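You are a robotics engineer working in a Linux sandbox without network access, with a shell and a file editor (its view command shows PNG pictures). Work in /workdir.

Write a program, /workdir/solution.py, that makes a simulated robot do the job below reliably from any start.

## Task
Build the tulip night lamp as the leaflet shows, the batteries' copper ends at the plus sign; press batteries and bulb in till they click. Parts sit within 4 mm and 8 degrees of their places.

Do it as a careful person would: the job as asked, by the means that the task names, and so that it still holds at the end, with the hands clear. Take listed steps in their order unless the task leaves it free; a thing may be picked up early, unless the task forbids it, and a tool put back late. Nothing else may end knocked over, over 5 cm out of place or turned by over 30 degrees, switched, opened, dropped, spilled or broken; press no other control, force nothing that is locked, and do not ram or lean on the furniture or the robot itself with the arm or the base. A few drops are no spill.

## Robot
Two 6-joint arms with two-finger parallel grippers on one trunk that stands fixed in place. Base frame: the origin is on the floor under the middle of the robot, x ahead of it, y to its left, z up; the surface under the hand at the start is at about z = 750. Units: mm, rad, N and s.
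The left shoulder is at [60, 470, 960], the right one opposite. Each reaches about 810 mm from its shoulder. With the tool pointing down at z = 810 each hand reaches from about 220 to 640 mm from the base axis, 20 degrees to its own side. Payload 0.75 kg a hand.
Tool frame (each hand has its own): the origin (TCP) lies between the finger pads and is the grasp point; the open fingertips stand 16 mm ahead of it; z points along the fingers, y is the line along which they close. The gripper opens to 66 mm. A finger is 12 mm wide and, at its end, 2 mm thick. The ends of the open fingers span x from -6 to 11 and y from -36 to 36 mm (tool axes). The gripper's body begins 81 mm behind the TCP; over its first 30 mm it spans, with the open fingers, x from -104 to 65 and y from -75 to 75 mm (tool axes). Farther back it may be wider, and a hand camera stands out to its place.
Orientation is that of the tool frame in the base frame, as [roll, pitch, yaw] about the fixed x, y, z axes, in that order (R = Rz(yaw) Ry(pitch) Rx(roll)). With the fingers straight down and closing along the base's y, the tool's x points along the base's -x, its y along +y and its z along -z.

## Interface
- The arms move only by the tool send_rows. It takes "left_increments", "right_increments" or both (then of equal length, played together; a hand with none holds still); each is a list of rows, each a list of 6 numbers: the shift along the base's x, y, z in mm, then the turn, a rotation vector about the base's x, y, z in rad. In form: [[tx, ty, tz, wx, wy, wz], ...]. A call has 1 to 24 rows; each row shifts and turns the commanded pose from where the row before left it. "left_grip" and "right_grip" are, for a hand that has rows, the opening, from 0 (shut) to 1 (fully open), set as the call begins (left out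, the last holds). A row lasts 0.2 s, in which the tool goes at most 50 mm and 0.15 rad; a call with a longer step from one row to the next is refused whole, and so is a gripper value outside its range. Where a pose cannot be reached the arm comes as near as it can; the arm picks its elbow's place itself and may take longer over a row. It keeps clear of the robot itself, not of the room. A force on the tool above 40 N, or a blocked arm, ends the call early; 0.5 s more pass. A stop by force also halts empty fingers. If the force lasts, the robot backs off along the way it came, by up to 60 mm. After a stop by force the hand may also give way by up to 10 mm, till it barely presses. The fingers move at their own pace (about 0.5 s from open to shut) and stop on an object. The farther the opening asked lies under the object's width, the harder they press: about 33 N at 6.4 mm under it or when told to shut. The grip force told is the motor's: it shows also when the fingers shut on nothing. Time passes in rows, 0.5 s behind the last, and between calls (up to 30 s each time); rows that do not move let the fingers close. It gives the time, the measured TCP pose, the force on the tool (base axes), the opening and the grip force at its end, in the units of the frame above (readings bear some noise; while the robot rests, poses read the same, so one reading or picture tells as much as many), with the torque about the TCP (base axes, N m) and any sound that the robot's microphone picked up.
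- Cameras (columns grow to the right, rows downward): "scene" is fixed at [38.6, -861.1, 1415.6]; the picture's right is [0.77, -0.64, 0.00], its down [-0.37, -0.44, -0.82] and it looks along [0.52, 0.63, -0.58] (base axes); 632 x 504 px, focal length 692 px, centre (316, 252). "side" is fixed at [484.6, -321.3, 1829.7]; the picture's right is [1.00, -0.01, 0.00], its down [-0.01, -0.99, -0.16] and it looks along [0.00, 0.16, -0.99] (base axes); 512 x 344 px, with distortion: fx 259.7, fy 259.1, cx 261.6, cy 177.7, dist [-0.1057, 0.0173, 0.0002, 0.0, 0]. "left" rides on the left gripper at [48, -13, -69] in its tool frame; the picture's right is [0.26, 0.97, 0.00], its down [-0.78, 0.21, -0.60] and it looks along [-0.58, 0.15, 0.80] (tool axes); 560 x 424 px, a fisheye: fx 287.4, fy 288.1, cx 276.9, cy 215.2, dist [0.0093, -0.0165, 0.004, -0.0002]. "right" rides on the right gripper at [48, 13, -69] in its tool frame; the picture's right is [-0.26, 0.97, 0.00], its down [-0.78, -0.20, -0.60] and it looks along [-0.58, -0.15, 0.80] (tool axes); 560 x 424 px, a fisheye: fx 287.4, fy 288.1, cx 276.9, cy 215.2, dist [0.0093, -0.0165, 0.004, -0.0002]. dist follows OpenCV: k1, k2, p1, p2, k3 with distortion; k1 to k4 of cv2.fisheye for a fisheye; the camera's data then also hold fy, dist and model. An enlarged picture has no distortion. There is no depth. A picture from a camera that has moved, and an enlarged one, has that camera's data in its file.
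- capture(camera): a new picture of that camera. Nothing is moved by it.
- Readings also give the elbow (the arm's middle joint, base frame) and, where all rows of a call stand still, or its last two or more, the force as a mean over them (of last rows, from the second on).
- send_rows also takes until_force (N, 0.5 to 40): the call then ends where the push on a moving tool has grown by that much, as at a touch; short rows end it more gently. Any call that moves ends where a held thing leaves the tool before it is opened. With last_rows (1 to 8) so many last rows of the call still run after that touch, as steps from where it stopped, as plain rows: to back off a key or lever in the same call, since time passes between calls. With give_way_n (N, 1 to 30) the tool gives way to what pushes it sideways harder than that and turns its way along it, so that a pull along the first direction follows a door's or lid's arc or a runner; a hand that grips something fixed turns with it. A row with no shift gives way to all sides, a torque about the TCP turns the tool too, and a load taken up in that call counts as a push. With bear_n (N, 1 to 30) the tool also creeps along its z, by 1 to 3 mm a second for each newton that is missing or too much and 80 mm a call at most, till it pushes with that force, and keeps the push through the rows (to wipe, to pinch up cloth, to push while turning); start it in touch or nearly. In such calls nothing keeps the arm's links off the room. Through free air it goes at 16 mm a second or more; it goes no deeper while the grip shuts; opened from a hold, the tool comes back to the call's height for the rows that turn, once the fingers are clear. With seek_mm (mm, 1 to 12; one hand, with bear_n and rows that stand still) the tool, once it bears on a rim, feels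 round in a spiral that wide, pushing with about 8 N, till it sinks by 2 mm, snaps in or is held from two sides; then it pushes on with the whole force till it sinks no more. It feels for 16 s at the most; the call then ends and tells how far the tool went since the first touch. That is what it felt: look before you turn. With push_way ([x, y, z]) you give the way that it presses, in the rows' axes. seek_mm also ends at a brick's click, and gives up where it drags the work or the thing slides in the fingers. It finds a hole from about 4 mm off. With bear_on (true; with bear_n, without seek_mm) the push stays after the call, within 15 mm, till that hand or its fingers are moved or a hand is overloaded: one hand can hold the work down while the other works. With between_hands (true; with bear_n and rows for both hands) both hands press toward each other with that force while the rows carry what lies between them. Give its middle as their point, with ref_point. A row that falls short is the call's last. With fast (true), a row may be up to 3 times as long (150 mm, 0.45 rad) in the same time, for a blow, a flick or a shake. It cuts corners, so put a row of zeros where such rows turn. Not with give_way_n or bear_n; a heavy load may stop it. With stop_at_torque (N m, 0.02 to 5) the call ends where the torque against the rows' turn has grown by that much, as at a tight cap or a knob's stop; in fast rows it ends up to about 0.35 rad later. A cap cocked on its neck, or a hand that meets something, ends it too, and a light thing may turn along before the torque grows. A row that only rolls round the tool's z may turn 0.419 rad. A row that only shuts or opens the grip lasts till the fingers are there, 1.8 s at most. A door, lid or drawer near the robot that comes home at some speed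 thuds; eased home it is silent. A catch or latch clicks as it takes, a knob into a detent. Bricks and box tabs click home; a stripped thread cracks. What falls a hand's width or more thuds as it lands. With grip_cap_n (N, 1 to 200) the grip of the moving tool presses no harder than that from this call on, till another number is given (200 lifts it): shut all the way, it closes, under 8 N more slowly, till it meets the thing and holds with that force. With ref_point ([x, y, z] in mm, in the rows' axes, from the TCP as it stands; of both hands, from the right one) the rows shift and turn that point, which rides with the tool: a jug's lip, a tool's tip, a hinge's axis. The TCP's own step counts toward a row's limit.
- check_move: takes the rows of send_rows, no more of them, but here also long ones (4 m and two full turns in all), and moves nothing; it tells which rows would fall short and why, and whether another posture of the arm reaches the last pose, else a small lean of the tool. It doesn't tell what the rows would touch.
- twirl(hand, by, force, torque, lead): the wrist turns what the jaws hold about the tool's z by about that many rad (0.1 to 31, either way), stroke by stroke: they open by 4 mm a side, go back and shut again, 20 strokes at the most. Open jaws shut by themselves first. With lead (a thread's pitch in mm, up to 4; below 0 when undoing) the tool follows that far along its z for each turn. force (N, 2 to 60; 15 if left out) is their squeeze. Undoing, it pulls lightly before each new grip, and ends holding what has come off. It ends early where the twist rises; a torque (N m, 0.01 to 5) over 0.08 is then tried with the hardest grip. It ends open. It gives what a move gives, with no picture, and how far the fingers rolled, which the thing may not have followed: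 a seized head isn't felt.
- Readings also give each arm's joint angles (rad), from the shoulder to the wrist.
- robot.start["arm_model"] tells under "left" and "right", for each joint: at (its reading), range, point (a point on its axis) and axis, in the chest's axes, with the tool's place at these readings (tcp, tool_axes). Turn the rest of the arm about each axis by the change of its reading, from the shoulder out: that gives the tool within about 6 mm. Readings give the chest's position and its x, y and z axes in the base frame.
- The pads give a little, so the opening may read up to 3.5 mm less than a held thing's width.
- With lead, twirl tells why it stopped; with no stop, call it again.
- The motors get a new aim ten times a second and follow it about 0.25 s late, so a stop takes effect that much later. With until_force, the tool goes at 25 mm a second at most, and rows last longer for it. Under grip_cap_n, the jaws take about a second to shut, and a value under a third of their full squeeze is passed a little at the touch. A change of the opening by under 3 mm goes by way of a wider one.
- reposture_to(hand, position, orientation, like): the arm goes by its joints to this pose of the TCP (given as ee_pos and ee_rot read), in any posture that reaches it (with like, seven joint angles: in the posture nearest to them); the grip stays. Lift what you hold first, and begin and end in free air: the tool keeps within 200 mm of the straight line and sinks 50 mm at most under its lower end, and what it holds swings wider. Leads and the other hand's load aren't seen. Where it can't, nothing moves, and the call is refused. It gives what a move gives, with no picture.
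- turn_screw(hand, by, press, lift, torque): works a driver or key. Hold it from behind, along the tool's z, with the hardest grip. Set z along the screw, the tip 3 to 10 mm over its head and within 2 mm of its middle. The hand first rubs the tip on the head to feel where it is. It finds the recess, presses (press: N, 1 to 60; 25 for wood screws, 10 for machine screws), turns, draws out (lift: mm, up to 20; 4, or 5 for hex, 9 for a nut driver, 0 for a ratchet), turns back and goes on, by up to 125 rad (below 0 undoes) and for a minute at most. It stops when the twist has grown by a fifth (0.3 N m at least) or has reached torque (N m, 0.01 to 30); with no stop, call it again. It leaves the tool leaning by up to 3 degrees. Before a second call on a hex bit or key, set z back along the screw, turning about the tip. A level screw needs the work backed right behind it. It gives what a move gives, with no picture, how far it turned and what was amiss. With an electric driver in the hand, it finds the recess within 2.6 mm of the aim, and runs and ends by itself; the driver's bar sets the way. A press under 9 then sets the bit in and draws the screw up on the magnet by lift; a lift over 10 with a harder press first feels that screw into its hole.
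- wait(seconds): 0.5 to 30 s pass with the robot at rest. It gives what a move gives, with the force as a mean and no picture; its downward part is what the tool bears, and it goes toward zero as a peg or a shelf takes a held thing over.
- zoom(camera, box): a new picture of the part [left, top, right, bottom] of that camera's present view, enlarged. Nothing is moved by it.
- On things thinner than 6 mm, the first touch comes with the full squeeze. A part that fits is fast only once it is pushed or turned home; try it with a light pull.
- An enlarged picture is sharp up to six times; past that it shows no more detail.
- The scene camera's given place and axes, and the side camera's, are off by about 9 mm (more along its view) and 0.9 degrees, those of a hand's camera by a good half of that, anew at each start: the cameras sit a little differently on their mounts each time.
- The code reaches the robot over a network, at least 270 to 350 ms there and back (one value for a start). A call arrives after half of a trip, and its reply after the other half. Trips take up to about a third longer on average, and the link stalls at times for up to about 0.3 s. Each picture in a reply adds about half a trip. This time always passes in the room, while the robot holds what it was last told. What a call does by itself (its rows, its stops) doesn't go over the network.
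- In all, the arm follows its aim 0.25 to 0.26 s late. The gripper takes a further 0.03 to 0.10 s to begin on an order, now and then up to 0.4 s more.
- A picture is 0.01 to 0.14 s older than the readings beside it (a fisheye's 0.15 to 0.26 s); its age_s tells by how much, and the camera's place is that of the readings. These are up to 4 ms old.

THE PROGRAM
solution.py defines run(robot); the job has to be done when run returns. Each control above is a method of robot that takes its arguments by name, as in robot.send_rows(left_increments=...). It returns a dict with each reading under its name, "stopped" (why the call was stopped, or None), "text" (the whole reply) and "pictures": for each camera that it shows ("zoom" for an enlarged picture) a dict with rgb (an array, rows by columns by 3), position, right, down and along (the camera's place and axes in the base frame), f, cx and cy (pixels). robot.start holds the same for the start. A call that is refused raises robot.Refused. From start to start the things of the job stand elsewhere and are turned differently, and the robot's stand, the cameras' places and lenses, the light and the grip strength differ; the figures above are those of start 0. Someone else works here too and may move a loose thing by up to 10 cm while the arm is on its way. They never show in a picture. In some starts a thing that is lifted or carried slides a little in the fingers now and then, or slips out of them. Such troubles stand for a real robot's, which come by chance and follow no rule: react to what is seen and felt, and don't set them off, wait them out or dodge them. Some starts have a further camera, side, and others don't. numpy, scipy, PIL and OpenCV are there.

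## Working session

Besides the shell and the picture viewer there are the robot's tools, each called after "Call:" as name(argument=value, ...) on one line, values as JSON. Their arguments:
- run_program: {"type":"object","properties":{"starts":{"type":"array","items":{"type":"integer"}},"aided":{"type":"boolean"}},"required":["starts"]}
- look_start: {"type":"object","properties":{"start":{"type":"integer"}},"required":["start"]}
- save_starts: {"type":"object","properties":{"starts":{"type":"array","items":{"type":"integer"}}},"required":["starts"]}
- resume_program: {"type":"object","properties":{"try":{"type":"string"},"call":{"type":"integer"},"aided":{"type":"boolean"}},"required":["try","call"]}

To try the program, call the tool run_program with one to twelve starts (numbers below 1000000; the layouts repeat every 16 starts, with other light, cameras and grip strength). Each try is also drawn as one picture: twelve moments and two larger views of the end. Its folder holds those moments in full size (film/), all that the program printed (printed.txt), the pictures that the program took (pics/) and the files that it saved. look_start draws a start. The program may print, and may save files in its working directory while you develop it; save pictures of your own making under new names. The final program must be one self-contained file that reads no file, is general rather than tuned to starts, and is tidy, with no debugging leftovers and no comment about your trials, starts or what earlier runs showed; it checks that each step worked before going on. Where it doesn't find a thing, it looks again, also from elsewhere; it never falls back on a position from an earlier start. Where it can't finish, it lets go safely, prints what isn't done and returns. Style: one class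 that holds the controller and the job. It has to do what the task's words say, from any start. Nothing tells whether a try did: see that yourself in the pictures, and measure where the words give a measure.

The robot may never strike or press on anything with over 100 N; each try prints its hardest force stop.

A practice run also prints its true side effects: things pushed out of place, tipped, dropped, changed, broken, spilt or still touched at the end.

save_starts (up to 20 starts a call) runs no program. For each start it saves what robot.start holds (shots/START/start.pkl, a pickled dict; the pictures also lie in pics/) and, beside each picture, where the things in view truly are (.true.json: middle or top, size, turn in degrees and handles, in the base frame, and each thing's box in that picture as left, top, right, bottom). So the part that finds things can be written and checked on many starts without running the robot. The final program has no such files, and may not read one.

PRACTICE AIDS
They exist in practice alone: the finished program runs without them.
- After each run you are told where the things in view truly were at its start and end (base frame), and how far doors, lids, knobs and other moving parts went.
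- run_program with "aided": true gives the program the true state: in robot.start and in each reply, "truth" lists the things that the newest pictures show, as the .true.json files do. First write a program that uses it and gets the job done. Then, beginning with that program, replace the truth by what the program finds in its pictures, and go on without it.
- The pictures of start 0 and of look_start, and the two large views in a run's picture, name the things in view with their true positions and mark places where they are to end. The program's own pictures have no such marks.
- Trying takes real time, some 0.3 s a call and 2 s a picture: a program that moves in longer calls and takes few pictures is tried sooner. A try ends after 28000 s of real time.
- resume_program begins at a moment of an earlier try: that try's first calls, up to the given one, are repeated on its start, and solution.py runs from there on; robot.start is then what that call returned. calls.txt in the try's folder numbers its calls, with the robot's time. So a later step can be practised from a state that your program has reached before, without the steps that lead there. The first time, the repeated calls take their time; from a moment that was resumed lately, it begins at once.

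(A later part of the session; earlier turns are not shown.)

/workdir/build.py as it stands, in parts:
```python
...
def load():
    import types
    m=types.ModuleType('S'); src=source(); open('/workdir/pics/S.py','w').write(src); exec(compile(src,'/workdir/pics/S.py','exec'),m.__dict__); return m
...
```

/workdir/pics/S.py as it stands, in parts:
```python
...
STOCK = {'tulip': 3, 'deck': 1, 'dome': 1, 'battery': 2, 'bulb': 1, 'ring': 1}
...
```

```bash
cd /workdir; sed -n 331,800p src/f_job.py; cat src/g_run.py
```

```text
            sighting.mark = thing.mark = Record(T=result.T)
            self.adjust()
        thing.T = thing.mark.T

    def sensitivity(self, arm, q, T):
        """How a sighting of a landmark at T changes with each of the arm's errors and with the landmark's place."""
        sighting = Record(arm=arm, q=q, seen=inv(self.camera(arm, q, arm.error)) @ T, weight=np.diag([2.] * 3 + [200.] * 3))
        return np.array([self.mismatch(sighting, arm.error + d * ERROR_SPREADS * 1e-3, T) * 1e3 for d in np.eye(15)[:12]]
                        + [sighting.weight[i] * size for i, size in ((0, 100), (1, 100), (5, 1))]).T

    def landmark(self, arm, kind):
        """Finds a large thing before the arm is calibrated."""
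        for view in self.survey([arm]):
            result = self.detect(view, kind)
            if result:
                thing = new_thing(kind, result.T)
                thing.mark = Record(T=result.T)
                self.note_sighting(thing, result)
                return thing
        raise RuntimeError(f'the {kind} was not found')

    def calibrate(self, arm, thing, count):
        """Looks at a landmark from the postures that tell most about the arm's errors."""
        for _ in range(count + 7):
            rates = [self.sensitivity(arm, s.q, s.mark.T) for s in self.sightings if s.arm is arm]
            doubt = inv(np.eye(15) + sum(J.T @ J for J in rates))
            options = [v for v in self.vantages(arm, thing.T[:3, 3], 230, 450, .5)
                       if thing.T[0, 3] + v.ray[0] * 90 / v.ray[2] > 270]
            for v in options:
                J = self.sensitivity(arm, v.q - arm.error[:6], thing.T)
                v.spread = J @ doubt @ J.T
                v.worth = np.linalg.slogdet(np.eye(6) + v.spread)[1] - .6 * abs(v.q - self.joints(arm)).max()
            if not options:
                return
            best = max(options, key=lambda v: v.worth)
            fresh = not any(s.arm is arm and s.mark is thing.mark for s in self.sightings)
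            error = np.clip(np.sqrt(np.trace(best.spread[:3, :3])), 25 if fresh else 8, 45)
            self.travel(arm, best.T)
            view, spreads = self.look_at(arm, [thing], error), [error] * 3 + [error / 200] * 3
            result = recognise(view, thing.shape, [thing.T], error, [], spreads)
            self.trace('fit', 'cal', thing, result)
            if result.share < SURE:
                result = self.detect(self.look(arm), thing.kind)
            if result:
                self.note_sighting(thing, result)
            if sum(s.arm is arm and s.mark is thing.mark for s in self.sightings) >= count:
                return

    # ------------------------------------------------------------ finding things

    def take_stock(self):
        """Calibrates both arms and finds everything on the table."""
        right, left = self.arms
        self.foot = self.landmark(right, 'foot')
        self.calibrate(right, self.foot, 6)
        self.board = self.landmark(left, 'board')
        self.calibrate(left, self.board, 4)
        self.calibrate(left, self.foot, 2)
        self.board.T = self.board.mark.T
        leaflet, scores = new_thing('leaflet', LEAFLET_PLACES[0]), 0
        self.lamp = [self.foot]
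        self.things += [self.foot, self.board, leaflet] + [new_thing('tulip', self.board.T @ pose(p=p)) for p in RACK]
        for view in self.survey([left, right]):
            scores += likeness(coarser(view, leaflet.T[:3, 3], 4), leaflet.shape, LEAFLET_PLACES, 10)
            leaflet.T = LEAFLET_PLACES[np.argmax(scores)]
            for kind in STOCK:
                while kind in self.missing() and (result := self.detect(view, kind)):
                    self.things.append(new_thing(kind, result.T))
            if not self.missing():
                break
        else:
            raise RuntimeError('not found: ' + ', '.join(self.missing()))
        self.things = [thing for thing in self.things if thing.kind != 'unseen']
        self.floor = TABLE + 12
        self.find(self.foot)

    def of_kind(self, kind):
        return [thing for thing in self.things if thing.kind == kind]

    def missing(self):
        return [kind for kind, count in STOCK.items() if len(self.of_kind(kind)) < count]

    def put(self, thing, T):
        """Notes a thing's pose, with the least turn that its symmetry allows; the parts of the lamp keep together."""
        T = max(T @ np.array(spins(thing.shape.turns)), key=lambda P: (P * thing.T)[:3, :3].sum())
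        change = T @ inv(thing.T)
        for part in self.lamp if self.built(thing) else [thing]:
            part.T = change @ part.T

    def built(self, thing):
        return any(thing is part for part in self.lamp)

    def track(self, view, thing, error):
        """Refines the pose of a thing that is about where it was; tells whether it is, or None if out of view."""
        spreads = ON_TABLE if self.built(thing) else LOOSE
        result = fit([view] + thing.views, thing.shape, thing.T, error, spreads, self.hiding(thing))
        self.trace('fit', 'track', thing, result)
        if result.share > FAIR:
            self.put(thing, result.T)
        return bool(result.share > FAIR) if result.count > 25 else None

    def face(self, thing):
        """Brings a free camera close over a thing, with a clear line of sight from a new side."""
        point, options = middle_of(thing), []
        near, steep = 110 + thing.shape.radius, {'foot': .97, 'tulip': .7}.get(thing.kind, .85)
        for arm in self.arms:
            for v in self.vantages(arm, point, near, near + 90) if arm.load is None else []:
                line = point - v.ray * np.linspace(thing.shape.radius, v.reach, 16)[:, None]
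                hidden = room(np.c_[line, np.linspace(.6 * thing.shape.radius, 5, 16)], self.besides(thing), 0).min() < 0
                stale = sum(5 * max(0, .9 - angle(v.ray, point - view.T[:3, 3])) + (view.arm is not arm)
                            for view in thing.views)
                effort = .3 * v.cost + .4 * abs(v.q - self.joints(arm)).max() + arm.parked + (arm.name == 'left')
                options.append((effort + 6 * abs(v.ray[2] + steep) + 4 * hidden + stale + v.reach / 100, arm, v))
        if not options:
            raise RuntimeError(f'the {thing.kind} is out of sight')
        _, arm, best = min(options, key=lambda option: option[0])
        self.park(arm.other)
        self.travel(arm, best.T, gap=OPEN)
        return arm

    def find(self, thing):
        """Makes sure where a thing is, a slim one from two sides, and searches the table if it is not there."""
        for attempt in range(6):
            thing.views = []
            view = self.look_at(self.face(thing), [thing], 20)
            result = recognise(view, thing.shape, [thing.T], 12, self.hiding(thing), LOOSE)
            self.trace('fit', 'find', thing, result)
            if result.share > SURE - .04 * attempt:
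                self.put(thing, result.T)
                if np.ptp(thing.shape.hull[:, 0]) > 50:
                    return
                thing.views = [view]
                view = self.look_at(self.face(thing), [thing], 14)
                if self.track(view, thing, 8):
                    return thing.views.append(view)
            result = self.detect(self.look(view.arm), thing.kind, thing)
            if attempt and not result:
                free = [arm for arm in self.arms if arm.load is None]
                result = next(filter(None, (self.detect(view, thing.kind, thing) for view in self.survey(free))), None)
            if result:
                self.put(thing, result.T)
        raise RuntimeError(f'the {thing.kind} was lost')

    def find_lamp(self):
        """Finds the foot anew, and then what lies on top: the deck, whose holes tell the heading, or the dome."""
        self.find(self.foot)
        for part in [part for part in self.lamp if part.kind in ('deck', 'dome')][-1:]:
            self.find(part)

    # ------------------------------------------------------------ planning a move

    def ease(self, thing, T, height, skew=0.):
        """For each arm and hold: its cost with the part at T and height mm above, the tool's pose and the opening.

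        With a skew, the fingers come down askew around a lying part and turn it as they close.
        """
        ways, things = HANDLING[thing.kind].holds, self.besides(thing)
        if thing.shape.turns == ROUND:
            T = pose(frame(T[:3, 2], Z + .01 * X), T[:3, 3])
        poses = T @ pose(rot(X * skew), ways[0].point) @ pose(p=-ways[0].point) @ np.array(spins(thing.shape.turns))
        tools = (poses @ np.array([hold.T for hold in ways])[:, None]).reshape(-1, 4, 4)
        gaps = [min(OPEN, hold.gap + 32 * abs(np.tan(skew))) for hold in ways]
        found = []
        for arm in self.arms:
            costs = strain(arm.shoulder, tools) + strain(arm.shoulder, shifted(tools, Z * height)) + 8 * abs(skew)
            costs[(tools[:, 2, 2] > .05) | (abs(tools[:, 2, 1]) > .45)] = np.inf
            usable = np.flatnonzero(costs < np.inf)
            if len(usable):
                own = np.array([gripper(arm.name, round(gap)) for gap in gaps])[usable // len(poses)]
                balls = arm_balls(arm.shoulder, tools[usable], own)
                sizes = balls[..., 3]
                costs[usable] += 3 * np.maximum(0, .2 * sizes - room(balls, things, enough=10)).max(1)
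                costs[usable] += 4 * np.max([np.maximum(0, 1 - room(balls + (0, 0, lift, 0), things) / (3 + .6 * sizes))
                                             for lift in (4, 35)], (0, 2)) ** 2
            for hold, gap, row, options in zip(ways, gaps, costs.reshape(len(ways), -1), tools.reshape(len(ways), -1, 4, 4)):
                cost = row.min() + sum(plan.arm is arm and plan.hold is hold for plan in thing.failures)
                found.append(Record(arm=arm, hold=hold, gap=gap, cost=cost, tool=options[row.argmin()]))
        return found

    def free_spots(self, thing):
        """Yields a few spots, of the table or the board, where a part has room and both arms reach it."""
        edge = min(apply(large.T, large.shape.hull)[:, 0].min() for large in (self.foot, self.board))
        size = max(34, thing.shape.radius)
        spots = np.array(list(product(np.arange(edge + size - 9, 560, 15), range(-300, 301, 15), [TABLE])))
        spots[:, 2] += 8 * (abs(apply(inv(self.board.T), spots)[:, :2]) < np.array([110, 75]) - thing.shape.radius).all(1)
        around = spots[:, None] + np.array([turn[:3, 0] * size * k / 3 for turn in spins(12) for k in (1, 2, 3)]) + 3 * Z
        free = room(np.dstack([around, np.zeros(around.shape[:2])]), self.besides(thing), 0, 3).min(1) > 2
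        tall = room(np.c_[spots + 95 * Z, np.zeros(len(spots))], self.besides(thing), 0, 110)
        far = np.max([norm(spots[:, :2] - shoulder[:2], axis=1) for shoulder in SHOULDERS.values()], 0)
        merit = .7 * tall - np.maximum(far, 560) - 1000 * ~free
        for _ in range(4):
            spot = spots[merit.argmax()]
            yield spot
            merit[norm(spots - spot, axis=1) < 60] = -np.inf
            if not free[merit.argmax()]:
                return

    def stopovers(self, thing):
        """Poses in which a part could rest on the free spots."""
        rest = thing.shape.rests[-1][0]
        rest = grounded(thing.shape, np.eye(4) if rest[2, 2] > .9 else rest)
        return [shifted(turn @ rest, spot) for spot in self.free_spots(thing) for turn in spins(6)]

    def choose(self, thing, goal, taking=None):
        """How to move a part next: straight to its goal, or first to a stopover if that is much easier.

        Ways of taking it that are given are good for the move to a stopover only.
        """
        style = HANDLING[thing.kind]

        def plan(taking, placing, final, extra=0.):
            a, b = min(zip(taking, placing), key=lambda pair: pair[0].cost + pair[1].cost + pair[0].hold.cost)
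            return Record(arm=a.arm, hold=a.hold, gap=a.gap, cost=a.cost + b.cost + a.hold.cost + extra, final=final,
                          grasp=inv(thing.T) @ a.tool, goal=b.tool @ inv(a.hold.T))

        here, placing = self.ease(thing, thing.T, style.reach_in + 25), self.ease(thing, goal, style.hover)
        best, taking = plan(here, placing, True), taking or here
        if best.cost < 6:
            return best
        if min(way.cost for way in taking) > 5 and thing.shape.turns == ROUND and abs(thing.T[2, 2]) < .5:
            askew = [self.ease(thing, thing.T, style.reach_in + 25, skew) for skew in (-1, -.7, -.35, .35, .7, 1)]
            taking = [min(ways, key=lambda way: way.cost) for ways in zip(taking, *askew)]
        least = min(way.cost for way in taking) + min(way.cost + way.hold.cost for way in placing) + 3
        for via in self.stopovers(thing):
            if best.cost < least + 2:
                break
            there = self.ease(thing, via, style.hover)
            best = min(best, plan(taking, there, False, plan(there, placing, True).cost + 3), key=lambda p: p.cost)
        return best

    # ------------------------------------------------------------ handling a part

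    def pick(self, thing, plan):
        """Takes hold of a part and lifts it; tells whether it is in the hand."""
        arm, hold, style = plan.arm, plan.hold, HANDLING[thing.kind]
        before, pads = thing.T, apply(inv(hold.T), hold.point)
        self.park(arm.other)
        self.fly_in(arm, shifted(thing.T @ plan.grasp, Z * style.reach_in), 30, plan.gap)
        if not self.track(self.look_at(arm, [thing], 10), thing, 4):
            return False
        shift, turn = misplacement(thing.shape, thing.T, before)
        goal = thing.T @ plan.grasp
        if shift > 10 or turn > 10:
            return False
        if self.glide(arm, shifted(goal, Z * style.reach_in), pads, 1.) and self.sink(arm, goal, pads, 10) < 3:
            thing.views = []
            self.send(arm, np.zeros((6, 6)), hold.width - style.pinch, grip_cap_n=style.squeeze)
            if -3 < hold.width - arm.gap < style.give:
                held = inv(self.tool(arm)) @ goal @ inv(hold.T)
                arm.load, arm.held = thing, shifted(held, -Y * apply(held, hold.point)[1])
                self.rise(arm, 45)
                return arm.load is thing
            self.send(arm, np.zeros((4, 6)), plan.gap)
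        thing.failures.append(plan)
        self.rise(arm, 40)
        return False

    def lose(self, arm):
        """Notes that the part has left the hand; it is taken to be on the table below."""
        thing, arm.load = arm.load, None
        thing.T = self.tool(arm) @ arm.held
        thing.T = shifted(grounded(thing.shape, thing.T), np.r_[middle_of(thing)[:2], TABLE])
        self.trace('lost', thing.kind, thing.T[:3, 3])

    def measure(self, arm, hold, view):
        """Measures the part in the hand; tells whether it was recognised.

        If its outline fits badly, it is sought as if it had slid or swung between the fingers.
        """
        thing, shape = arm.load, arm.load.shape
        others = self.hiding(thing)
        if HANDLING[thing.kind].soft:
            shape = squashed(shape, arm.held[1, :3], np.clip(arm.gap / hold.width, .4, 1))
        pinch, across = apply(thing.T, hold.point), self.tool(arm)[:3, 1]
        pivot = pose(frame(arm.held[2, :3] - thing.T[2, :3], arm.held[0, :3]), hold.point)
        results = [fit([view], shape, thing.T, 4, IN_HAND, others, pivot)]
        if results[0].share < .85:
            starts = [shifted(swung(thing.T, pinch, across * a), Z * z) for a in (-.06, .06) for z in (-6, 0, 6)]
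            results += [fit([view], shape, T, 5, IN_HAND, others, pivot) for T in starts]
        if max(result.share for result in results) < SURE:
            starts = search(view, shape, [swung(thing.T, pinch, across * a) for a in np.arange(-8, 9) * .08], 9, 3)
            results += [fit([view], shape, T, 4, LOOSE, others, pivot) for T in starts]
        result = max(results, key=lambda r: r.share + r.even + .14 * (r is results[0]))
        self.trace('fit', 'held' if result is results[0] else 'slid', thing, result)
        if result.share > .5:
            arm.held, thing.T = inv(self.tool(arm)) @ result.T, result.T
        return result.share > .5

    def aim(self, arm, hold, anchor, error):
        """Looks at the part in the hand and at the anchor below it; tells whether both are where they should be.

        An anchor that is out of view is trusted, and one that is gone is sought with the free hand.
        """
        if arm.load is None:
            return False
        self.hiding()
        view = self.look_at(arm, [arm.load] + [anchor] * bool(anchor), 8)
        if anchor is None or self.track(view, anchor, error) is not False:
            return self.measure(arm, hold, view)
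        self.rise(arm, HANDLING[arm.load.kind].hover)
        self.find_lamp()
        self.park(arm.other)
        return False

    def press(self, arm, point, most):
        """Presses down at a point that rides with the tool, harder and harder until it clicks."""
        J = jacobian(arm.shoulder, self.joints(arm), apply(self.tool(arm), point))
        row = jacobian(arm.shoulder, self.joints(arm)) @ (J.T @ np.r_[-2.5 * Z, 0, 0, 0] / STIFFNESS)
        for _ in range(0, most, 5):
            if self.clicked or self.send(arm, [row, row, np.zeros(6)]):
                break

    def place(self, thing, plan, anchor):
        """Carries the part in the hand to its goal and lets go; tells whether it got there, else lays it down."""
        arm, hold, style = plan.arm, plan.hold, HANDLING[thing.kind]
        seat = inv(anchor.T) @ plan.goal if anchor else plan.goal
        lead = np.zeros(3) if anchor else thing.shape.middle
        within = style.within if anchor else 3

        def goal(height):
            return shifted((anchor.T @ seat if anchor else seat) @ inv(arm.held), Z * height)

        def lined_up():
            self.fly_in(arm, goal(style.entry), style.hover - style.entry)
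            if not self.aim(arm, hold, anchor, 5):
                return False
            if anchor and not (self.glide(arm, goal(style.entry + 7), apply(arm.held, lead), 3)
                               and self.aim(arm, hold, anchor, 2.5)):
                return False
            return self.glide(arm, goal(style.entry), apply(arm.held, lead), within)

        for _ in range(4):
            if lined_up():
                left = self.sink(arm, goal(-2), apply(arm.held, lead), 6) - 2
                self.trace('sunk', left)
                if anchor and left < style.entry - 5:
                    self.press(arm, apply(arm.held, lead), style.push)
                self.relax(arm)
                known = self.clicked or self.aim(arm, hold, anchor, 2.5)
                shift, turn = misplacement(thing.shape, self.tool(arm) @ arm.held, goal(0) @ arm.held)
                self.trace('seated', known, shift, turn, self.clicked)
                if self.clicked or known and shift < (1.5 if anchor and style.push else 3 + within) and turn < 10:
                    self.let_go(arm, thing, hold.gap)
                    return True
                self.rise(arm, max(0, goal(style.hover)[2, 3] - self.tool(arm)[2, 3]))
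            if arm.load is None:
                return False
        thing.failures.append(plan)
        self.set_down(arm)
        return False

    def let_go(self, arm, thing, gap):
        arm.load, thing.T = None, self.tool(arm) @ arm.held
        self.send(arm, np.zeros((4, 6)), gap)
        self.rise(arm, HANDLING[thing.kind].reach_in + 25)

    def set_down(self, arm):
        """Lays the part in the hand on a free spot, the way it rests there if the hold allows that, and lets go."""
        thing, now = arm.load, grounded(arm.load.shape, self.tool(arm) @ arm.held)
        resting = [via @ turn for via in self.stopovers(thing) for turn in spins(thing.shape.turns)]
        as_is = [shifted(turn @ now, spot) for spot in self.free_spots(thing) for turn in spins(6)]
        tools = np.array(resting + as_is) @ inv(arm.held)
        gaps = room(arm_balls(arm.shoulder, tools, gripper(arm.name, round(arm.gap) + 10)), self.besides()).min(1)
        costs = strain(arm.shoulder, tools) - np.minimum(gaps, 2) + 9 * (abs(tools[:, 2, 1]) > .45)
        costs[len(resting):] += 6
        goal, lead = tools[costs.argmin()], apply(arm.held, thing.shape.middle)
        self.fly_in(arm, shifted(goal, 12 * Z), 40)
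        self.sink(arm, shifted(goal, -12 * Z), lead, 5)
        self.relax(arm)
        self.let_go(arm, thing, min(OPEN, arm.gap + 24))

    def install(self, thing, anchor, seat):
        """Brings a part to its seat, given in the anchor's frame, and checks that it sits there."""
        for _ in range(8):
            self.find(thing)
            if self.sits(thing, anchor.T @ seat):
                thing.views = []
                return self.lamp.append(thing)
            plan = self.choose(thing, anchor.T @ seat)
            self.trace('plan', thing, plan)
            if plan.cost == np.inf:
                raise RuntimeError(f'the {thing.kind} is out of reach')
            if self.pick(thing, plan) and self.place(thing, plan, anchor if plan.final else None) and plan.final:
                thing.T = anchor.T @ seat
                view = self.look_at(plan.arm, [thing, anchor], 8)
                seen = self.track(view, anchor, 3) is not False and self.track(view, thing, 4)
                self.trace('checked', seen, *misplacement(thing.shape, thing.T, anchor.T @ seat))
                if self.clicked or seen and self.sits(thing, anchor.T @ seat):
                    thing.T = anchor.T @ seat if self.clicked else thing.T
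                    return self.lamp.append(thing)
        raise RuntimeError(f'the {thing.kind} is not in its place')

    def sits(self, thing, seat):
        shift, turn = misplacement(thing.shape, thing.T, seat)
        return shift < (2 if HANDLING[thing.kind].push else 4) and turn < 7

    def make_room(self, thing, goal, coming):
        """Moves a part elsewhere if it could hardly be taken once a thing that is yet to come stands there."""
        for _ in range(3):
            taking = self.ease(thing, thing.T, HANDLING[thing.kind].reach_in + 25)
            self.things.append(coming)
            later = self.ease(thing, thing.T, HANDLING[thing.kind].reach_in + 25)
            cramped = min(way.cost for way in later) > min(way.cost for way in taking) + 3
            plan = cramped and self.choose(thing, goal, taking)
            self.things.pop()
            if not plan or plan.final:
                return
            if thing.views and self.pick(thing, plan) and self.place(thing, plan, None):
                return
            self.find(thing)

    # ------------------------------------------------------------ the leaflet's steps

    def loose(self, kind):
        """The part of a kind that is farthest from the foot and not yet in the lamp."""
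        parts = [thing for thing in self.of_kind(kind) if not self.built(thing)]
        return max(parts, key=lambda thing: norm(middle_of(thing) - middle_of(self.foot)))

    def build(self):
        self.take_stock()
        for y in (-21, 21):
            self.install(self.loose('battery'), self.foot, pose(frame(X, Z), (0, y, 19.2)))
        deck, dome, ring = (self.loose(kind) for kind in ('deck', 'dome', 'ring'))
        self.install(deck, self.foot, pose(p=Z * 30))
        self.foot.kind, self.foot.shape = 'lamp', SHAPES['lamp']
        self.install(self.loose('bulb'), deck, pose(p=Z * 10))
        for hole in sorted(DECK_HOLES, key=lambda hole: -norm(apply(deck.T, hole) - SHOULDERS['right'])):
            self.install(self.loose('tulip'), deck, pose(p=hole + Z * 6))
        coming = new_thing('dome', self.foot.T @ pose(p=Z * 34.7))
        self.make_room(ring, coming.T @ pose(p=Z * 143), coming)
        self.install(dome, self.foot, pose(p=Z * 34.7))
        dome.T = pose(frame(dome.T[:3, 2], self.foot.T[:3, 0]), dome.T[:3, 3])
        self.install(ring, dome, pose(p=Z * 143))

    def retire(self):
        """Sets down whatever is still held, and takes the hands away."""
        for arm in self.arms:
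            if arm.load:
                self.set_down(arm)
            self.park(arm)

    def undone(self):
        return [kind for kind, count in STOCK.items() if sum(part.kind == kind for part in self.lamp) < count]

    def trace(self, *what):
        pass

def run(robot):
    builder = LampBuilder(robot)
    try:
        builder.build()
    except (RuntimeError, robot.Refused) as trouble:
        print(f'Stopped: {trouble}. Not in the lamp: {", ".join(builder.undone())}.')
    builder.retire()
```

```bash
cd /workdir; cat trace.py; cat build.py; cat ed.py; cat dev.py; cat bench.py
```

```text
import pickle, time, traceback
np.set_printoptions(precision=1,suppress=True,linewidth=200,legacy='1.25')
KIND={'wooden lamp foot':'foot','green moss deck':'deck','pink chenille tulip':'tulip','clear dome':'dome','pink bow ring':'ring','teal battery':'battery','plug-in bulb':'bulb','tulip board':'board'}
LOG=open('log.txt','w'); MAXFINDS=7; MAXSURVEY=26
DEG=np.array([1,1,1,57.3,57.3,57.3])
class Spy:
    def __init__(s,robot): s.r=robot; s.start=robot.start; s.Refused=robot.Refused; s.n=0; s.truth=robot.start.get('truth',[]); s.clock=0
    def __getattr__(s,k):
        def call(**a):
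            r=getattr(s.r,k)(**a); s.n+=1; s.clock=r.get('clock',s.clock)
            if r.get('pictures') and 'truth' in r: s.truth=r['truth']
            return r
        return call
def drawn(r,i=0,size=360):
    v,e=r.scaled[i],r.edges[i]; k=max(1,int(900/v.tone.shape[0]))
    im=cv2.resize((255*(np.clip(v.tone,0,255)/255)**.8).astype(np.uint8),None,fx=k,fy=k,interpolation=cv2.INTER_CUBIC)
    if e is None: return cv2.resize(im,(size,size))
    uv=pixels_of(v,apply(shifted(r.T,r.slips[i]),e.points))
    c=((uv.min(0)+uv.max(0))/2*k); q=max(np.ptp(uv,axis=0).max()*k*.7,30); z=size/2/q
    im=cv2.warpAffine(im,np.array([[z,0,size/2-c[0]*z],[0,z,size/2-c[1]*z]]),(size,size),flags=cv2.INTER_LINEAR)
    for p,g in zip(uv,e.good): cv2.circle(im,tuple(int(round(x)) for x in (((p+.5)*k-.5)-c)*z+size/2),1,(0,255,255) if g else (255,0,0),-1)
    return im
Base=LampBuilder
class Dev(Base):
    def __init__(s,robot):
        s.spy=Spy(robot); global RESUME; RESUME=None
        if robot.start['clock']>1:
            import glob
            q=np.r_[joints_read('right',robot.start),joints_read('left',robot.start)]
            c=[(np.abs(np.concatenate([a['q'] for a in pickle.load(open(f,'rb'))['arms']])-q).max(),-int(f.split('/')[3][:3]),f) for f in glob.glob('/workdir/runs/*/state_*.pkl') if int(f.split('/')[3][:3])>=15]
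            RESUME=min(c,key=lambda x:(round(x[0],3),x[1]))[2]; print(RESUME,min(c)[0],file=LOG)
        if RESUME: s.spy.start=dict(robot.start,pictures=pickle.load(open('/workdir/shots/0/start.pkl','rb'))['pictures'])
        s.views=[]; s.k=0; Base.__init__(s,s.spy); Dev.me=s
    def say(s,*a): print('[%d %.0fs]'%(s.spy.n,s.spy.clock),*a,flush=True,file=LOG)
    def versus(s,kind,T):
        c=apply(T,SHAPES[kind].middle); t=[t for t in s.spy.truth if KIND.get(t['name'])==kind.replace('lamp','foot')]
        if not t: return ''
        t=min(t,key=lambda t:np.linalg.norm(t['centre']-c)); return 'vs %s'%(c-t['centre'])
    def save(s,tag,r):
        s.k+=1; im=drawn(r); cv2.putText(im,'%d %s %.2f'%(s.spy.n,tag,r.share),(4,14),0,.5,(255,255,0)); cv2.imwrite('f%03d_%03d_%s.jpg'%(s.spy.n,s.k,tag.replace(' ','_')),im[...,::-1])
    def trace(s,tag,*a):
        if tag=='send':
            arm,rows=a; r=s.reply; rest=r['text']
            snd=[l for l in rest.split('\n') if 'heard' in l.lower()]
            if r['stopped'] or snd: s.say('  !',arm.name,str(r['stopped'])[:90],r.get('heard'),'F',np.array(r[arm.name+'_force']))
            if getattr(s,'loud',0): s.say('    mv',arm.name[0],np.sum(rows,0)*DEG,'->',s.tool(arm)[:3,3],'F',np.array(r[arm.name+'_force']),'gap %.1f'%arm.gap)
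        elif tag=='look':
            v=a[0]; s.views.append(dict(n=s.spy.n,hand=v.arm.name,q=v.q,T=v.T,gap=v.arm.gap,error=v.arm.error,truth=s.spy.truth,things=[(t.kind,t.T) for t in s.things],held=[(a.name,a.held) for a in s.arms if a.load]))
        elif tag=='fit':
            why,t,r=a; s.say('fit',why,t.kind,'%.2f'%r.share,'moved',step_between(t.T,r.T)*DEG,s.versus(t.kind,r.T)); s.save(why+' '+t.kind,r)
        elif tag=='landmark': s.say(tag,a[0],[('%.2f'%r.share,r.T[:3,3]) for r,v in a[1]])
        elif tag=='candidates':
            s.say(tag,a[0],[('%.2f'%r.share,apply(r.T,SHAPES[a[0]].middle)) for r in a[1]])
            for r in a[1][:STOCK.get(a[0],1)+1]: s.save('cand '+a[0],r)
        elif tag=='plan':
            t,p=a; s.say('plan',t.kind,t.T[:3,3],p.arm.name,'cost %.1f'%p.cost,'final' if p.final else 'via %s'%p.goal[:3,3],'lean %.0f'%np.degrees(np.arctan2(-p.hold.T[2,0],-p.hold.T[2,2])),'gap %.0f'%p.gap)
        else: s.say(tag,*[round(float(x),2) if isinstance(x,(float,np.floating)) else x for x in a])
    def take_stock(s):
        if RESUME: return s.restore()
        Base.take_stock(s)
        for a in s.arms: s.say(a.name,a.error*([57.3]*6+[1]*3+[57.3]*3+[1]*3))
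        s.say('things',' '.join('%s%s'%(t.kind,t.T[:3,3].round()) for t in s.things)); s.say('cpu',time.process_time())
    def pick(s,*a):
        s.loud=1; r=Base.pick(s,*a); s.loud=0; s.say('picked',r); return r
    def place(s,*a):
        s.loud=1; r=Base.place(s,*a); s.loud=0; s.say('placed',r); return r
    def install(s,t,*a):
        done=[d for d in getattr(s,'done',[]) if d.kind==t.kind]
        if done:
            s.done=[d for d in s.done if d is not done[0]]; s.lamp.append(done[0]); return
        s.dump(); s.finds=0; s.say('=== install',t.kind)
        return Base.install(s,t,*a)
    def find(s,t):
        s.finds=getattr(s,'finds',0)+1
        if s.finds>MAXFINDS: raise Exception('dev abort')
        return Base.find(s,t)
    def survey(s,arms):
        for v in Base.survey(s,arms):
            s.surveys=getattr(s,'surveys',0)+1
            if s.surveys>MAXSURVEY: raise Exception('dev abort')
            yield v
    def dump(s):
        pickle.dump(dict(arms=[{k:v for k,v in vars(a).items() if k not in('other','load')} for a in s.arms],rng=s.random,things=[(t.kind,t.T,([i for i,p in enumerate(s.lamp) if t is p]+[0])[0]) for t in s.things]),open('state_%03d.pkl'%s.spy.n,'wb'))
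    def restore(s):
        st=pickle.load(open(RESUME,'rb')); s.spy.n=int(RESUME[-7:-4]); s.random=st['rng']
        for a,d in zip(s.arms,st['arms']): vars(a).update(d)
        s.read(s.spy.start); s.things=[new_thing(k,T) for k,T,_ in st['things']]; s.foot=(s.of_kind('foot')+s.of_kind('lamp'))[0]; s.board=s.of_kind('board')[0]; s.lamp=[s.foot]; s.floor=TABLE+12
        s.foot.kind,s.foot.shape='foot',SHAPES['foot']
        s.done=[t for i,t in sorted(((x[2],t) for x,t in zip(st['things'],s.things) if x[2]),key=lambda p:p[0])]
LampBuilder=Dev
plain=run
def run(robot):
    try: plain(robot)
    except Exception: print(traceback.format_exc()[-60:]); traceback.print_exc(file=LOG)
    Dev.me.say('end cpu',time.process_time()); pickle.dump(Dev.me.views,open('views.pkl','wb'))
import glob,sys
def source(skip=()):
    return '\n'.join(open(f).read().rstrip('\n')+'\n' for f in sorted(glob.glob('/workdir/src/*.py')) if not any(s in f for s in skip))
def load():
    import types
    m=types.ModuleType('S'); src=source(); open('/workdir/pics/S.py','w').write(src); exec(compile(src,'/workdir/pics/S.py','exec'),m.__dict__); return m
if __name__=='__main__':
    src=source()
    if len(sys.argv)>1: src+='\n\n'+'\n'.join(open(f).read() for f in sys.argv[1:])
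    open('/workdir/solution.py','w').write(src)
import re
def rep(f,a,b,n=1):
    f='/workdir/src/'+f if '/' not in f and f[1]=='_' else f
    s=open(f).read(); assert s.count(a)>=1,('missing',a[:60]); assert n!=1 or s.count(a)==1,('many',a[:60]); open(f,'w').write(s.replace(a,b))
def fn(f,name,new):
    """replace a def (any indent) by new text ('' deletes)"""
    f='/workdir/src/'+f if '/' not in f and f[1]=='_' else f
    L=open(f).read().split('\n'); i=[k for k,l in enumerate(L) if re.match(r'\s*def %s\('%name,l)]; assert len(i)==1,(name,i); i=i[0]
    ind=len(L[i])-len(L[i].lstrip()); j=i+1
    while j<len(L) and (not L[j].strip() or len(L[j])-len(L[j].lstrip())>ind): j+=1
    if new.strip():
        while not L[j-1].strip(): j-=1
        L[i:j]=new.strip('\n').split('\n')
    else: L[i:j]=[]
    open(f,'w').write('\n'.join(L))
import build, pickle, numpy as np, cv2, time, sys
from PIL import Image
S=build.load(); globals().update({k:v for k,v in S.__dict__.items() if not k.startswith('__')})
np.set_printoptions(precision=2,suppress=True,linewidth=200,legacy='1.25')
def mkview(p,mask=None,T=None):
    m=np.zeros(p['rgb'].shape[:2],np.float32) if mask is None else mask.astype(np.float32)
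    return Record(lens=lens_of(p),T=camera_of(p) if T is None else T,tone=cv2.GaussianBlur(p['rgb'].astype(np.float32),(0,0),.6),mask=m,rgb=p['rgb'])
def draw(v,edges,T=None,k=1,crop=None):
    im=cv2.resize((255*(np.clip(v.tone,0,255)/255)**.8).astype(np.uint8),None,fx=k,fy=k,interpolation=cv2.INTER_CUBIC)
    if edges is None: return im
    uv=pixels_of(v,apply(T,edges.points))
    for p,g in zip(uv,edges.good): cv2.circle(im,tuple(int(round(x)) for x in (p+.5)*k-.5),1,(0,255,255) if g else (255,0,0),-1)
    if crop:
        c=((uv.min(0)+uv.max(0))/2*k); r=max(np.ptp(uv,axis=0).max()*k*.6,30)
        im=cv2.warpAffine(im,np.array([[crop/2/r,0,crop/2-c[0]*crop/2/r],[0,crop/2/r,crop/2-c[1]*crop/2/r]]),(crop,crop),flags=cv2.INTER_AREA)
    return im
def sheet(ims,cols,name='pics/m.png'):
    h=max(i.shape[0] for i in ims); w=max(i.shape[1] for i in ims); M=np.zeros(((len(ims)+cols-1)//cols*h,cols*w,3),np.uint8)
    for k,i in enumerate(ims): M[k//cols*h:k//cols*h+i.shape[0],k%cols*w:k%cols*w+i.shape[1]]=i
    Image.fromarray(M).save(name)
def tune(make,par,free,cases,spreads,rounds=3,reaches=(3,2,2),minshare=.6):
    """cases: list of [views,T]; refines parameters of make(**par)"""
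    from scipy.spatial import cKDTree
    for it in range(rounds):
        shape=make(**par); alts=[make(**{**par,k:par[k]+.02}) for k in free]; H=np.eye(len(free))*.5; b=np.zeros(len(free)); sh=[]
        for c in cases:
            f=fit(c[0],shape,c[1],reaches,spreads); c[1]=f.T; sh.append(f.share)
            Hc=np.zeros((6+len(free),)*2); bc=np.zeros(6+len(free)); Hc[:6,:6]=np.diag(1/np.array(spreads,float)**2)
            for v,e,s in zip(c[0],f.edges,f.shares):
                if e is None or s<minshare: continue
                r,J=misfit(v,e,f.T); eye=apply(inv(f.T),v.T[:3,3]); cols=[]
                for a in alts:
                    P=outline(a,eye)[0]; d,i=cKDTree(P).query(e.points); cols.append(((P[i]-e.points)*J[:,:3]).sum(1)/.02*(d<.1))
                J=np.c_[J,np.array(cols).T]; w=np.minimum(3*e.worth,1)/(1+r**2)**2; Hc+=J.T@(J*w[:,None]); bc+=J.T@(w*r)
            g=Hc[6:,:6]@np.linalg.inv(Hc[:6,:6]); H+=Hc[6:,6:]-g@Hc[:6,6:]; b+=bc[6:]-g@bc[:6]
        x=np.linalg.solve(H,b)
        for k,d in zip(free,x): par[k]=round(par[k]+float(np.clip(d,-1,1)),2)
        print('share %.2f'%np.mean(sh),{k:par[k] for k in free})
    return par

import json,glob
def loadpic(f):
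    p=json.load(open(f[:-4]+'.json')); p['rgb']=np.array(Image.open(f).convert('RGB')); return p
class Fake:
    def __init__(s,start): s.start=start
def builder(start):
    return LampBuilder(Fake(pickle.load(open(f'shots/{start}/start.pkl','rb'))))
def review(b,hand,p):
    arm=b.arms[hand]; arm.q=inverse(hand,camera_of(p)@inv(arm.mount))
    class R:
        def zoom(s,**k): return dict(pictures=dict(zoom=p))
        def capture(s,**k): return dict(pictures={hand:p})
    b.robot=R(); return b.look(hand) if 'model' in p else b.look(hand,np.zeros(3),10)
def show(v,shape,T,k=1,crop=None,others=()):
    f=fit([v],shape,T,FINEST,[1e-3]*3+[1e-5]*3,others=others); return draw(v,f.edges[0],T,k,crop)
def rect(v,T,xr,yr,k=10,grid=5):
    xs=np.arange(xr[0],xr[1],1/k); ys=np.arange(yr[1],yr[0],-1/k)
    uv=pixels_of(v,apply(T,np.stack(np.broadcast_arrays(xs[None],ys[:,None],0.),-1))).astype(np.float32)
    im=(255*(np.clip(cv2.remap(v.tone,uv[...,0],uv[...,1],cv2.INTER_CUBIC),0,255)/255.)**.8).astype(np.uint8)
    for x in range(int(np.ceil(xr[0]/grid))*grid,int(xr[1]),grid):
        for y in range(int(np.ceil(yr[0]/grid))*grid,int(yr[1]),grid):
            cv2.drawMarker(im,(int(round((x-xr[0])*k)),int(round((yr[1]-y)*k))),(0,255,255) if x%(2*grid)==0 and y%(2*grid)==0 else (0,100,255),cv2.MARKER_CROSS,5,1)
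        if x%(2*grid)==0: cv2.putText(im,str(x),(int((x-xr[0])*k)-6,10),0,0.4,(255,255,0))
    for y in range(int(np.ceil(yr[0]/2/grid))*2*grid,int(yr[1]),2*grid): cv2.putText(im,str(y),(0,int((yr[1]-y)*k)+3),0,0.4,(255,255,0))
    return im
def side(v,T):
    a=T[:3,2]; n=v.T[:3,3]-T[:3,3]; n=unit(n-a*(n@a)); return pose(np.stack([np.cross(a,n),a,n],1),T[:3,3])
def drawfit(r,i,size=400):
    v,e=r.scaled[i],r.edges[i]
    return draw(v,e,shifted(r.T,r.slips[i]),max(1,int(900/v.tone.shape[0])),size) if e is not None else np.zeros((size,size,3),np.uint8)
def tune(make,par,free,cases,spreads,rounds=3,error=1.5,play=.7):
    from scipy.spatial import cKDTree
    for it in range(rounds):
        shape=make(**par); alts=[make(**{**par,k:par[k]+.02}) for k in free]; n=len(free); H=np.eye(n)*2.; b=np.zeros(n); sh=[]
        for c in cases:
            f=fit(c[0],shape,c[1],error,spreads,play=play); c[1]=f.T; sh+=f.shares; m=len(c[0])
            Hc=np.zeros((n+6+3*m,)*2); bc=np.zeros(n+6+3*m); Hc[n:n+6,n:n+6]=np.diag(1/np.array(spreads,float)**2); Hc[n+6:,n+6:]=np.eye(3*m)/play**2*10
            for i,(v,e) in enumerate(zip(f.scaled,f.edges)):
                if e is None or f.shares[i]<.3: continue
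                T=shifted(f.T,f.slips[i]); r,J=misfit(v,e,T); eye=apply(inv(T),v.T[:3,3]); A=np.zeros((len(r),n+6+3*m))
                for j,a in enumerate(alts):
                    P=outline(a,eye)[0]; d,k=cKDTree(P).query(e.points); A[:,j]=((P[k]-e.points)*J[:,:3]).sum(1)/.02*(d<.1)
                A[:,n:n+6]=J; A[:,n+6+3*i:n+9+3*i]=J[:,:3]; bc[n+6+3*i:n+9+3*i]-=f.T[:3,:3].T@f.slips[i]/play**2*10
                w=np.minimum(3*e.worth,1)/(1+(r/2.5)**2)**2; Hc+=A.T@(A*w[:,None]); bc+=A.T@(w*r)
            g=Hc[:n,n:]@np.linalg.inv(Hc[n:,n:]); H+=Hc[:n,:n]-g@Hc[n:,:n]; b+=bc[:n]-g@bc[n:]
        for k,d in zip(free,np.linalg.solve(H,b)): par[k]=round(par[k]+float(np.clip(d,-1,1)),2)
    print(np.round(sh,2),{k:par[k] for k in free})
    return par

def runview(run,n,S=None):
    """the view of look call n in a traced run"""
    V=pickle.load(open(f'runs/{run}/views.pkl','rb')); i=[k for k,v in enumerate(V) if v['n']==n][0]; r=V[i]
    f=[f for f in sorted(glob.glob(f'runs/{run}/pics/*.png')) if '/000_' not in f][i-len(V)]; p=loadpic(f); p0=loadpic(sorted(glob.glob(f'runs/*_start{run.split("start")[1]}/pics/000_{r["hand"]}.png'))[-1])
    v=Record(lens=lens_of(p),T=r['T'],tints={},tone=cv2.GaussianBlur(p['rgb']*colour_gains(p0['rgb']),(0,0),.6),rec=r,arm=sys.intern(r['hand']),q=r['q'],rgb=p['rgb'],whole='model' in p)
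    tool=forward(SHOULDERS[r['hand']]+r['error'][12:],r['q']+r['error'][:6]); v.tool=tool
    m=finger_mask(lens_of(p0),inv(tool)@v.T,r['gap'],p0['rgb'].shape[:2])
    if not v.whole:
        grid=np.stack(np.meshgrid(np.arange(560),np.arange(560)),-1); m=sample(m,project(lens_of(p0),rays_of(v,grid)@v.T[:3,:3]),1.)
    v.mask=m; return v
from dev import *
import re,os
KIND={'wooden lamp foot':'foot','green moss deck':'deck','pink chenille tulip':'tulip','clear dome':'dome','pink bow ring':'ring','teal battery':'battery','plug-in bulb':'bulb','tulip board':'board'}
def ortho(T):
    u,_,v=np.linalg.svd(T[:3,:3]); return pose(u@v,T[:3,3])
def cases(run):
    for l in open(f'runs/{run}/log.txt'):
        m=re.match(r'\[(\d+) \S+ fit (\w+) (\w+) ([\d.]+) moved \[(.*?)\](?: vs \[(.*?)\])?',l)
        if m: yield int(m[1]),m[2],m[3],float(m[4]),np.array(m[5].split(),float),(np.array(m[6].split(),float) if m[6] else None)
def aimed(v,level):
    ray=rays_of(v,np.array([280.,280.])); return v.T[:3,3]+ray*(level-v.T[2,3])/ray[2]
if __name__=='__main__':
  for run in sys.argv[1:]:
    out=[]; C=list(cases(run)); off=np.median([c[5] for c in C if c[3]>.8 and c[5] is not None],0); nneg=0
    for n,why,kind,share,moved,vs in C:
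        if why not in('detect','find','track') or kind in('lamp','board','foot'): continue
        if share>.85 or share<.2: continue
        v=runview(run,n); shape=SHAPES[kind]; things=[(k,ortho(T)) for k,T in v.rec['things'] if k not in('stand','unseen')]
        if any(abs(np.linalg.det(T[:3,:3])-1)>.002 for k,T in v.rec['things']): continue
        if why=='detect':
            colour,radius,patch=shape.sign; rest,h=shape.rests[0]; offset=apply(rest,patch); place=aimed(v,TABLE+offset[2])
            others=[(SHAPES[k],T) for k,T in things if k!=kind]
            starts=[pose(p=place)@t@shifted(rest,-offset) for t in spins(h)]
            r=recognise(v,shape,starts,6+radius/3,others,[8,8,8,.07,.07,.15])
        else:
            k0=[i for i,(k,T) in enumerate(things) if k==kind]
            i=min(k0,key=lambda i:np.linalg.norm(pixels_of(v,apply(things[i][1],shape.middle))-280)); T=things[i][1]
            others=[(SHAPES[k],T) for j,(k,T) in enumerate(things) if j!=i]
            r=recognise(v,shape,[T],12,others,LOOSE) if why=='find' else fit([v],shape,T,5,LOOSE,others)
        t=[np.array(t['centre']) for t in v.rec['truth'] if KIND.get(t['name'])==kind]; c=apply(r.T,shape.middle)-off
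        ray=unit(c-v.T[:3,3]); d=min([np.linalg.norm(np.cross(c-x,ray))+.3*abs((c-x)@ray) for x in t]+[999])
        out.append(dict(run=run,n=n,why=why,kind=kind,T=r.T,share=r.share,old=share,d=d,others=[(k,T) for k,T in things if any(T is o[1] for o in others)]))
    pickle.dump(out,open(f'pics/bench_{run}.pkl','wb')); print(run,len(out),flush=True)
```

```bash
cd /workdir; grep -h "plan ring" runs/02[01]*/log.txt | head -30; cat > b11.py <<'E'
from dev import *
B=sum((pickle.load(open(f,'rb')) for f in sorted(glob.glob('pics/bench_021*.pkl'))),[])
from collections import Counter
print(len(B))
for kind in STOCK:
    P=[b for b in B if b['kind']==kind]
    print(kind,'pos',sorted(round(b['share'],2) for b in P if b['d']<4))
    print(kind,'mid',sorted((round(b['share'],2),round(b['d'])) for b in P if 4<=b['d']<15))
    print(kind,'neg',sorted(round(b['share'],2) for b in P if b['d']>=15))
E
OMP_NUM_THREADS=1 python3 b11.py
```

```text
[314 730s] plan ring [ 448.7 -310.5  750.8] right cost 0.1 final lean -0 gap 39
[350 869s] plan ring [506.3 -27.  751.8] right cost 1.6 final lean 30 gap 39
[381 940s] plan ring [ 313.4 -198.4  928.3] right cost 0.0 final lean -0 gap 39
[394 970s] plan ring [ 313.4 -198.3  928.4] right cost 0.0 final lean 15 gap 39
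[437 1122s] plan ring [ 497.4 -152.4  752.6] right cost 0.6 final lean 15 gap 39
[448 1152s] plan ring [ 568.1 -168.5  752.8] right cost 1.0 final lean 15 gap 39
[363 909s] plan ring [417.  -65.1 752.1] right cost 0.6 final lean 15 gap 39
[361 888s] plan ring [366.8 143.2 748.7] left cost 6.2 via [424.8   2.5 758. ] lean 15 gap 49
[402 996s] plan ring [364.8 144.2 751.9] left cost 6.8 via [420.4   5.1 758. ] lean 15 gap 39
[442 1095s] plan ring [367.3 145.  752. ] left cost 7.0 via [424.8   2.5 758. ] lean 30 gap 49
[477 1192s] plan ring [366.4 145.9 752. ] left cost 7.3 via [420.4  -5.1 758. ] lean -15 gap 39
[511 1268s] plan ring [423.4  -6.2 759.6] right cost 2.7 final lean 30 gap 49
[564 1414s] plan ring [426.8 -36.9 757.3] right cost 4.6 final lean 15 gap 49
[618 1556s] plan ring [427.  -36.4 757.3] right cost 5.2 final lean -30 gap 49
572
tulip pos [0.63, 0.74, 0.74, 0.77, 0.79, 0.79, 0.79, 0.81, 0.81, 0.81, 0.82, 0.82, 0.82, 0.83, 0.83, 0.84, 0.84, 0.85, 0.85, 0.89, 0.91]
tulip mid [(0.79, 6), (0.83, 5)]
tulip neg []
deck pos [0.58, 0.59, 0.61, 0.65, 0.66, 0.67, 0.67, 0.69, 0.69, 0.69, 0.69, 0.69, 0.69, 0.69, 0.7, 0.7, 0.71, 0.72, 0.72, 0.72, 0.72, 0.72, 0.72, 0.72, 0.72, 0.72, 0.72, 0.73, 0.73, 0.73, 0.74, 0.74, 0.74, 0.74, 0.74, 0.75, 0.75, 0.75, 0.75, 0.76, 0.76, 0.76, 0.76, 0.76, 0.76, 0.76, 0.76, 0.76, 0.76, 0.77, 0.77, 0.77, 0.77, 0.77, 0.77, 0.77, 0.77, 0.77, 0.77, 0.77, 0.78, 0.78, 0.78, 0.78, 0.78, 0.78, 0.78, 0.78, 0.78, 0.78, 0.79, 0.79, 0.79, 0.79, 0.79, 0.79, 0.79, 0.79, 0.79, 0.79, 0.79, 0.8, 0.8, 0.8, 0.8, 0.8, 0.8, 0.8, 0.8, 0.8, 0.8, 0.8, 0.8, 0.8, 0.8, 0.8, 0.8, 0.8, 0.81, 0.81, 0.81, 0.81, 0.81, 0.81, 0.81, 0.81, 0.81, 0.81, 0.81, 0.81, 0.81, 0.81, 0.81, 0.81, 0.81, 0.82, 0.82, 0.82, 0.82, 0.82, 0.82, 0.82, 0.82, 0.82, 0.82, 0.82, 0.82, 0.83, 0.83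, 0.83, 0.83, 0.83, 0.83, 0.83, 0.83, 0.83, 0.83, 0.83, 0.83, 0.83, 0.83, 0.83, 0.83, 0.84, 0.84, 0.84, 0.84, 0.84, 0.84, 0.84, 0.84, 0.85, 0.85, 0.85, 0.85, 0.85, 0.86, 0.86]
deck mid [(0.75, 6)]
deck neg []
dome pos []
dome mid []
dome neg [0.04, 0.05, 0.06, 0.07, 0.08, 0.09, 0.09, 0.1, 0.1, 0.1, 0.12, 0.12, 0.12, 0.12, 0.13, 0.13, 0.14, 0.14, 0.14, 0.14, 0.14, 0.15, 0.15, 0.15, 0.16, 0.17, 0.17, 0.17, 0.17, 0.18, 0.18, 0.18, 0.18, 0.18, 0.18, 0.2, 0.2, 0.2, 0.22, 0.22, 0.23, 0.23, 0.23, 0.24, 0.24, 0.24, 0.24, 0.25, 0.25, 0.25, 0.25, 0.26, 0.26, 0.26, 0.27, 0.27, 0.27, 0.27, 0.28, 0.28, 0.28, 0.29, 0.3, 0.3, 0.3, 0.3, 0.31, 0.31, 0.31, 0.31, 0.31, 0.31, 0.32, 0.32, 0.32, 0.33, 0.33, 0.33, 0.33, 0.33, 0.34, 0.34, 0.34, 0.35, 0.35, 0.35, 0.36, 0.39, 0.4, 0.4, 0.4, 0.41, 0.41, 0.43, 0.43, 0.43, 0.44, 0.44, 0.46, 0.46, 0.47, 0.47, 0.47, 0.49, 0.51, 0.58]
battery pos [0.38, 0.42, 0.44, 0.51, 0.51, 0.52, 0.52, 0.52, 0.53, 0.54, 0.55, 0.56, 0.57, 0.57, 0.57, 0.57, 0.57, 0.58, 0.58, 0.59, 0.59, 0.59, 0.59, 0.6, 0.6, 0.6, 0.6, 0.6, 0.6, 0.61, 0.61, 0.61, 0.61, 0.62, 0.62, 0.63, 0.63, 0.64, 0.64, 0.64, 0.64, 0.64, 0.65, 0.65, 0.65, 0.65, 0.65, 0.65, 0.66, 0.66, 0.66, 0.66, 0.66, 0.66, 0.67, 0.67, 0.67, 0.68, 0.68, 0.68, 0.68, 0.68, 0.68, 0.68, 0.68, 0.69, 0.69, 0.69, 0.7, 0.7, 0.71, 0.71, 0.71, 0.71, 0.71, 0.72, 0.72, 0.72, 0.72, 0.72, 0.72, 0.73, 0.73, 0.74, 0.74, 0.74, 0.74, 0.74, 0.75, 0.75, 0.75, 0.76, 0.76, 0.76, 0.76, 0.76, 0.77, 0.77, 0.77, 0.78, 0.78, 0.78, 0.78, 0.79, 0.79, 0.79, 0.8, 0.8, 0.8, 0.8, 0.8, 0.81, 0.81, 0.81, 0.81, 0.82, 0.82, 0.82, 0.82, 0.82, 0.82, 0.83, 0.83, 0.83, 0.83, 0.83, 0.83, 0.83, 0.83, 0.83, 0.84, 0.84, 0.84, 0.85, 0.85, 0.85, 0.85, 0.86, 0.9, 0.91, 0.93]
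battery mid [(0.41, 6), (0.56, 4), (0.6, 5), (0.61, 5), (0.61, 6), (0.62, 6), (0.62, 6), (0.62, 11), (0.63, 5), (0.63, 7), (0.64, 5), (0.68, 5), (0.74, 6), (0.76, 14), (0.78, 6), (0.81, 5), (0.81, 6), (0.82, 6), (0.83, 6), (0.83, 6), (0.85, 4)]
battery neg [0.15, 0.21, 0.25, 0.31, 0.34, 0.44, 0.46, 0.5]
bulb pos [0.46, 0.51, 0.52, 0.58, 0.66, 0.67, 0.68, 0.68, 0.73, 0.76, 0.76, 0.77, 0.77, 0.77, 0.77, 0.78, 0.78, 0.78, 0.78, 0.78, 0.79, 0.79, 0.79, 0.8, 0.81, 0.81, 0.81, 0.81, 0.81, 0.81, 0.81, 0.81, 0.81, 0.82, 0.82, 0.82, 0.83, 0.83, 0.83, 0.83, 0.83, 0.83, 0.84, 0.84, 0.84, 0.84, 0.84, 0.84, 0.85, 0.85, 0.85]
bulb mid [(0.16, 7), (0.17, 4), (0.19, 13), (0.22, 13), (0.24, 13), (0.25, 11), (0.3, 6), (0.31, 11), (0.31, 14), (0.33, 9), (0.36, 14), (0.4, 9), (0.44, 11), (0.45, 11), (0.52, 10), (0.6, 7), (0.62, 10), (0.77, 5), (0.82, 6), (0.86, 5), (0.86, 5)]
bulb neg [0.0, 0.0, 0.04, 0.07, 0.11, 0.13, 0.13, 0.14, 0.14, 0.14, 0.15, 0.16, 0.17, 0.17, 0.17, 0.18, 0.18, 0.2, 0.21, 0.22, 0.23, 0.23, 0.23, 0.26, 0.26, 0.27, 0.3, 0.3, 0.33, 0.34, 0.35, 0.36, 0.37, 0.37, 0.4]
ring pos [0.76, 0.79, 0.8, 0.84]
ring mid [(0.4, 9), (0.84, 5)]
ring neg [0.27]
```

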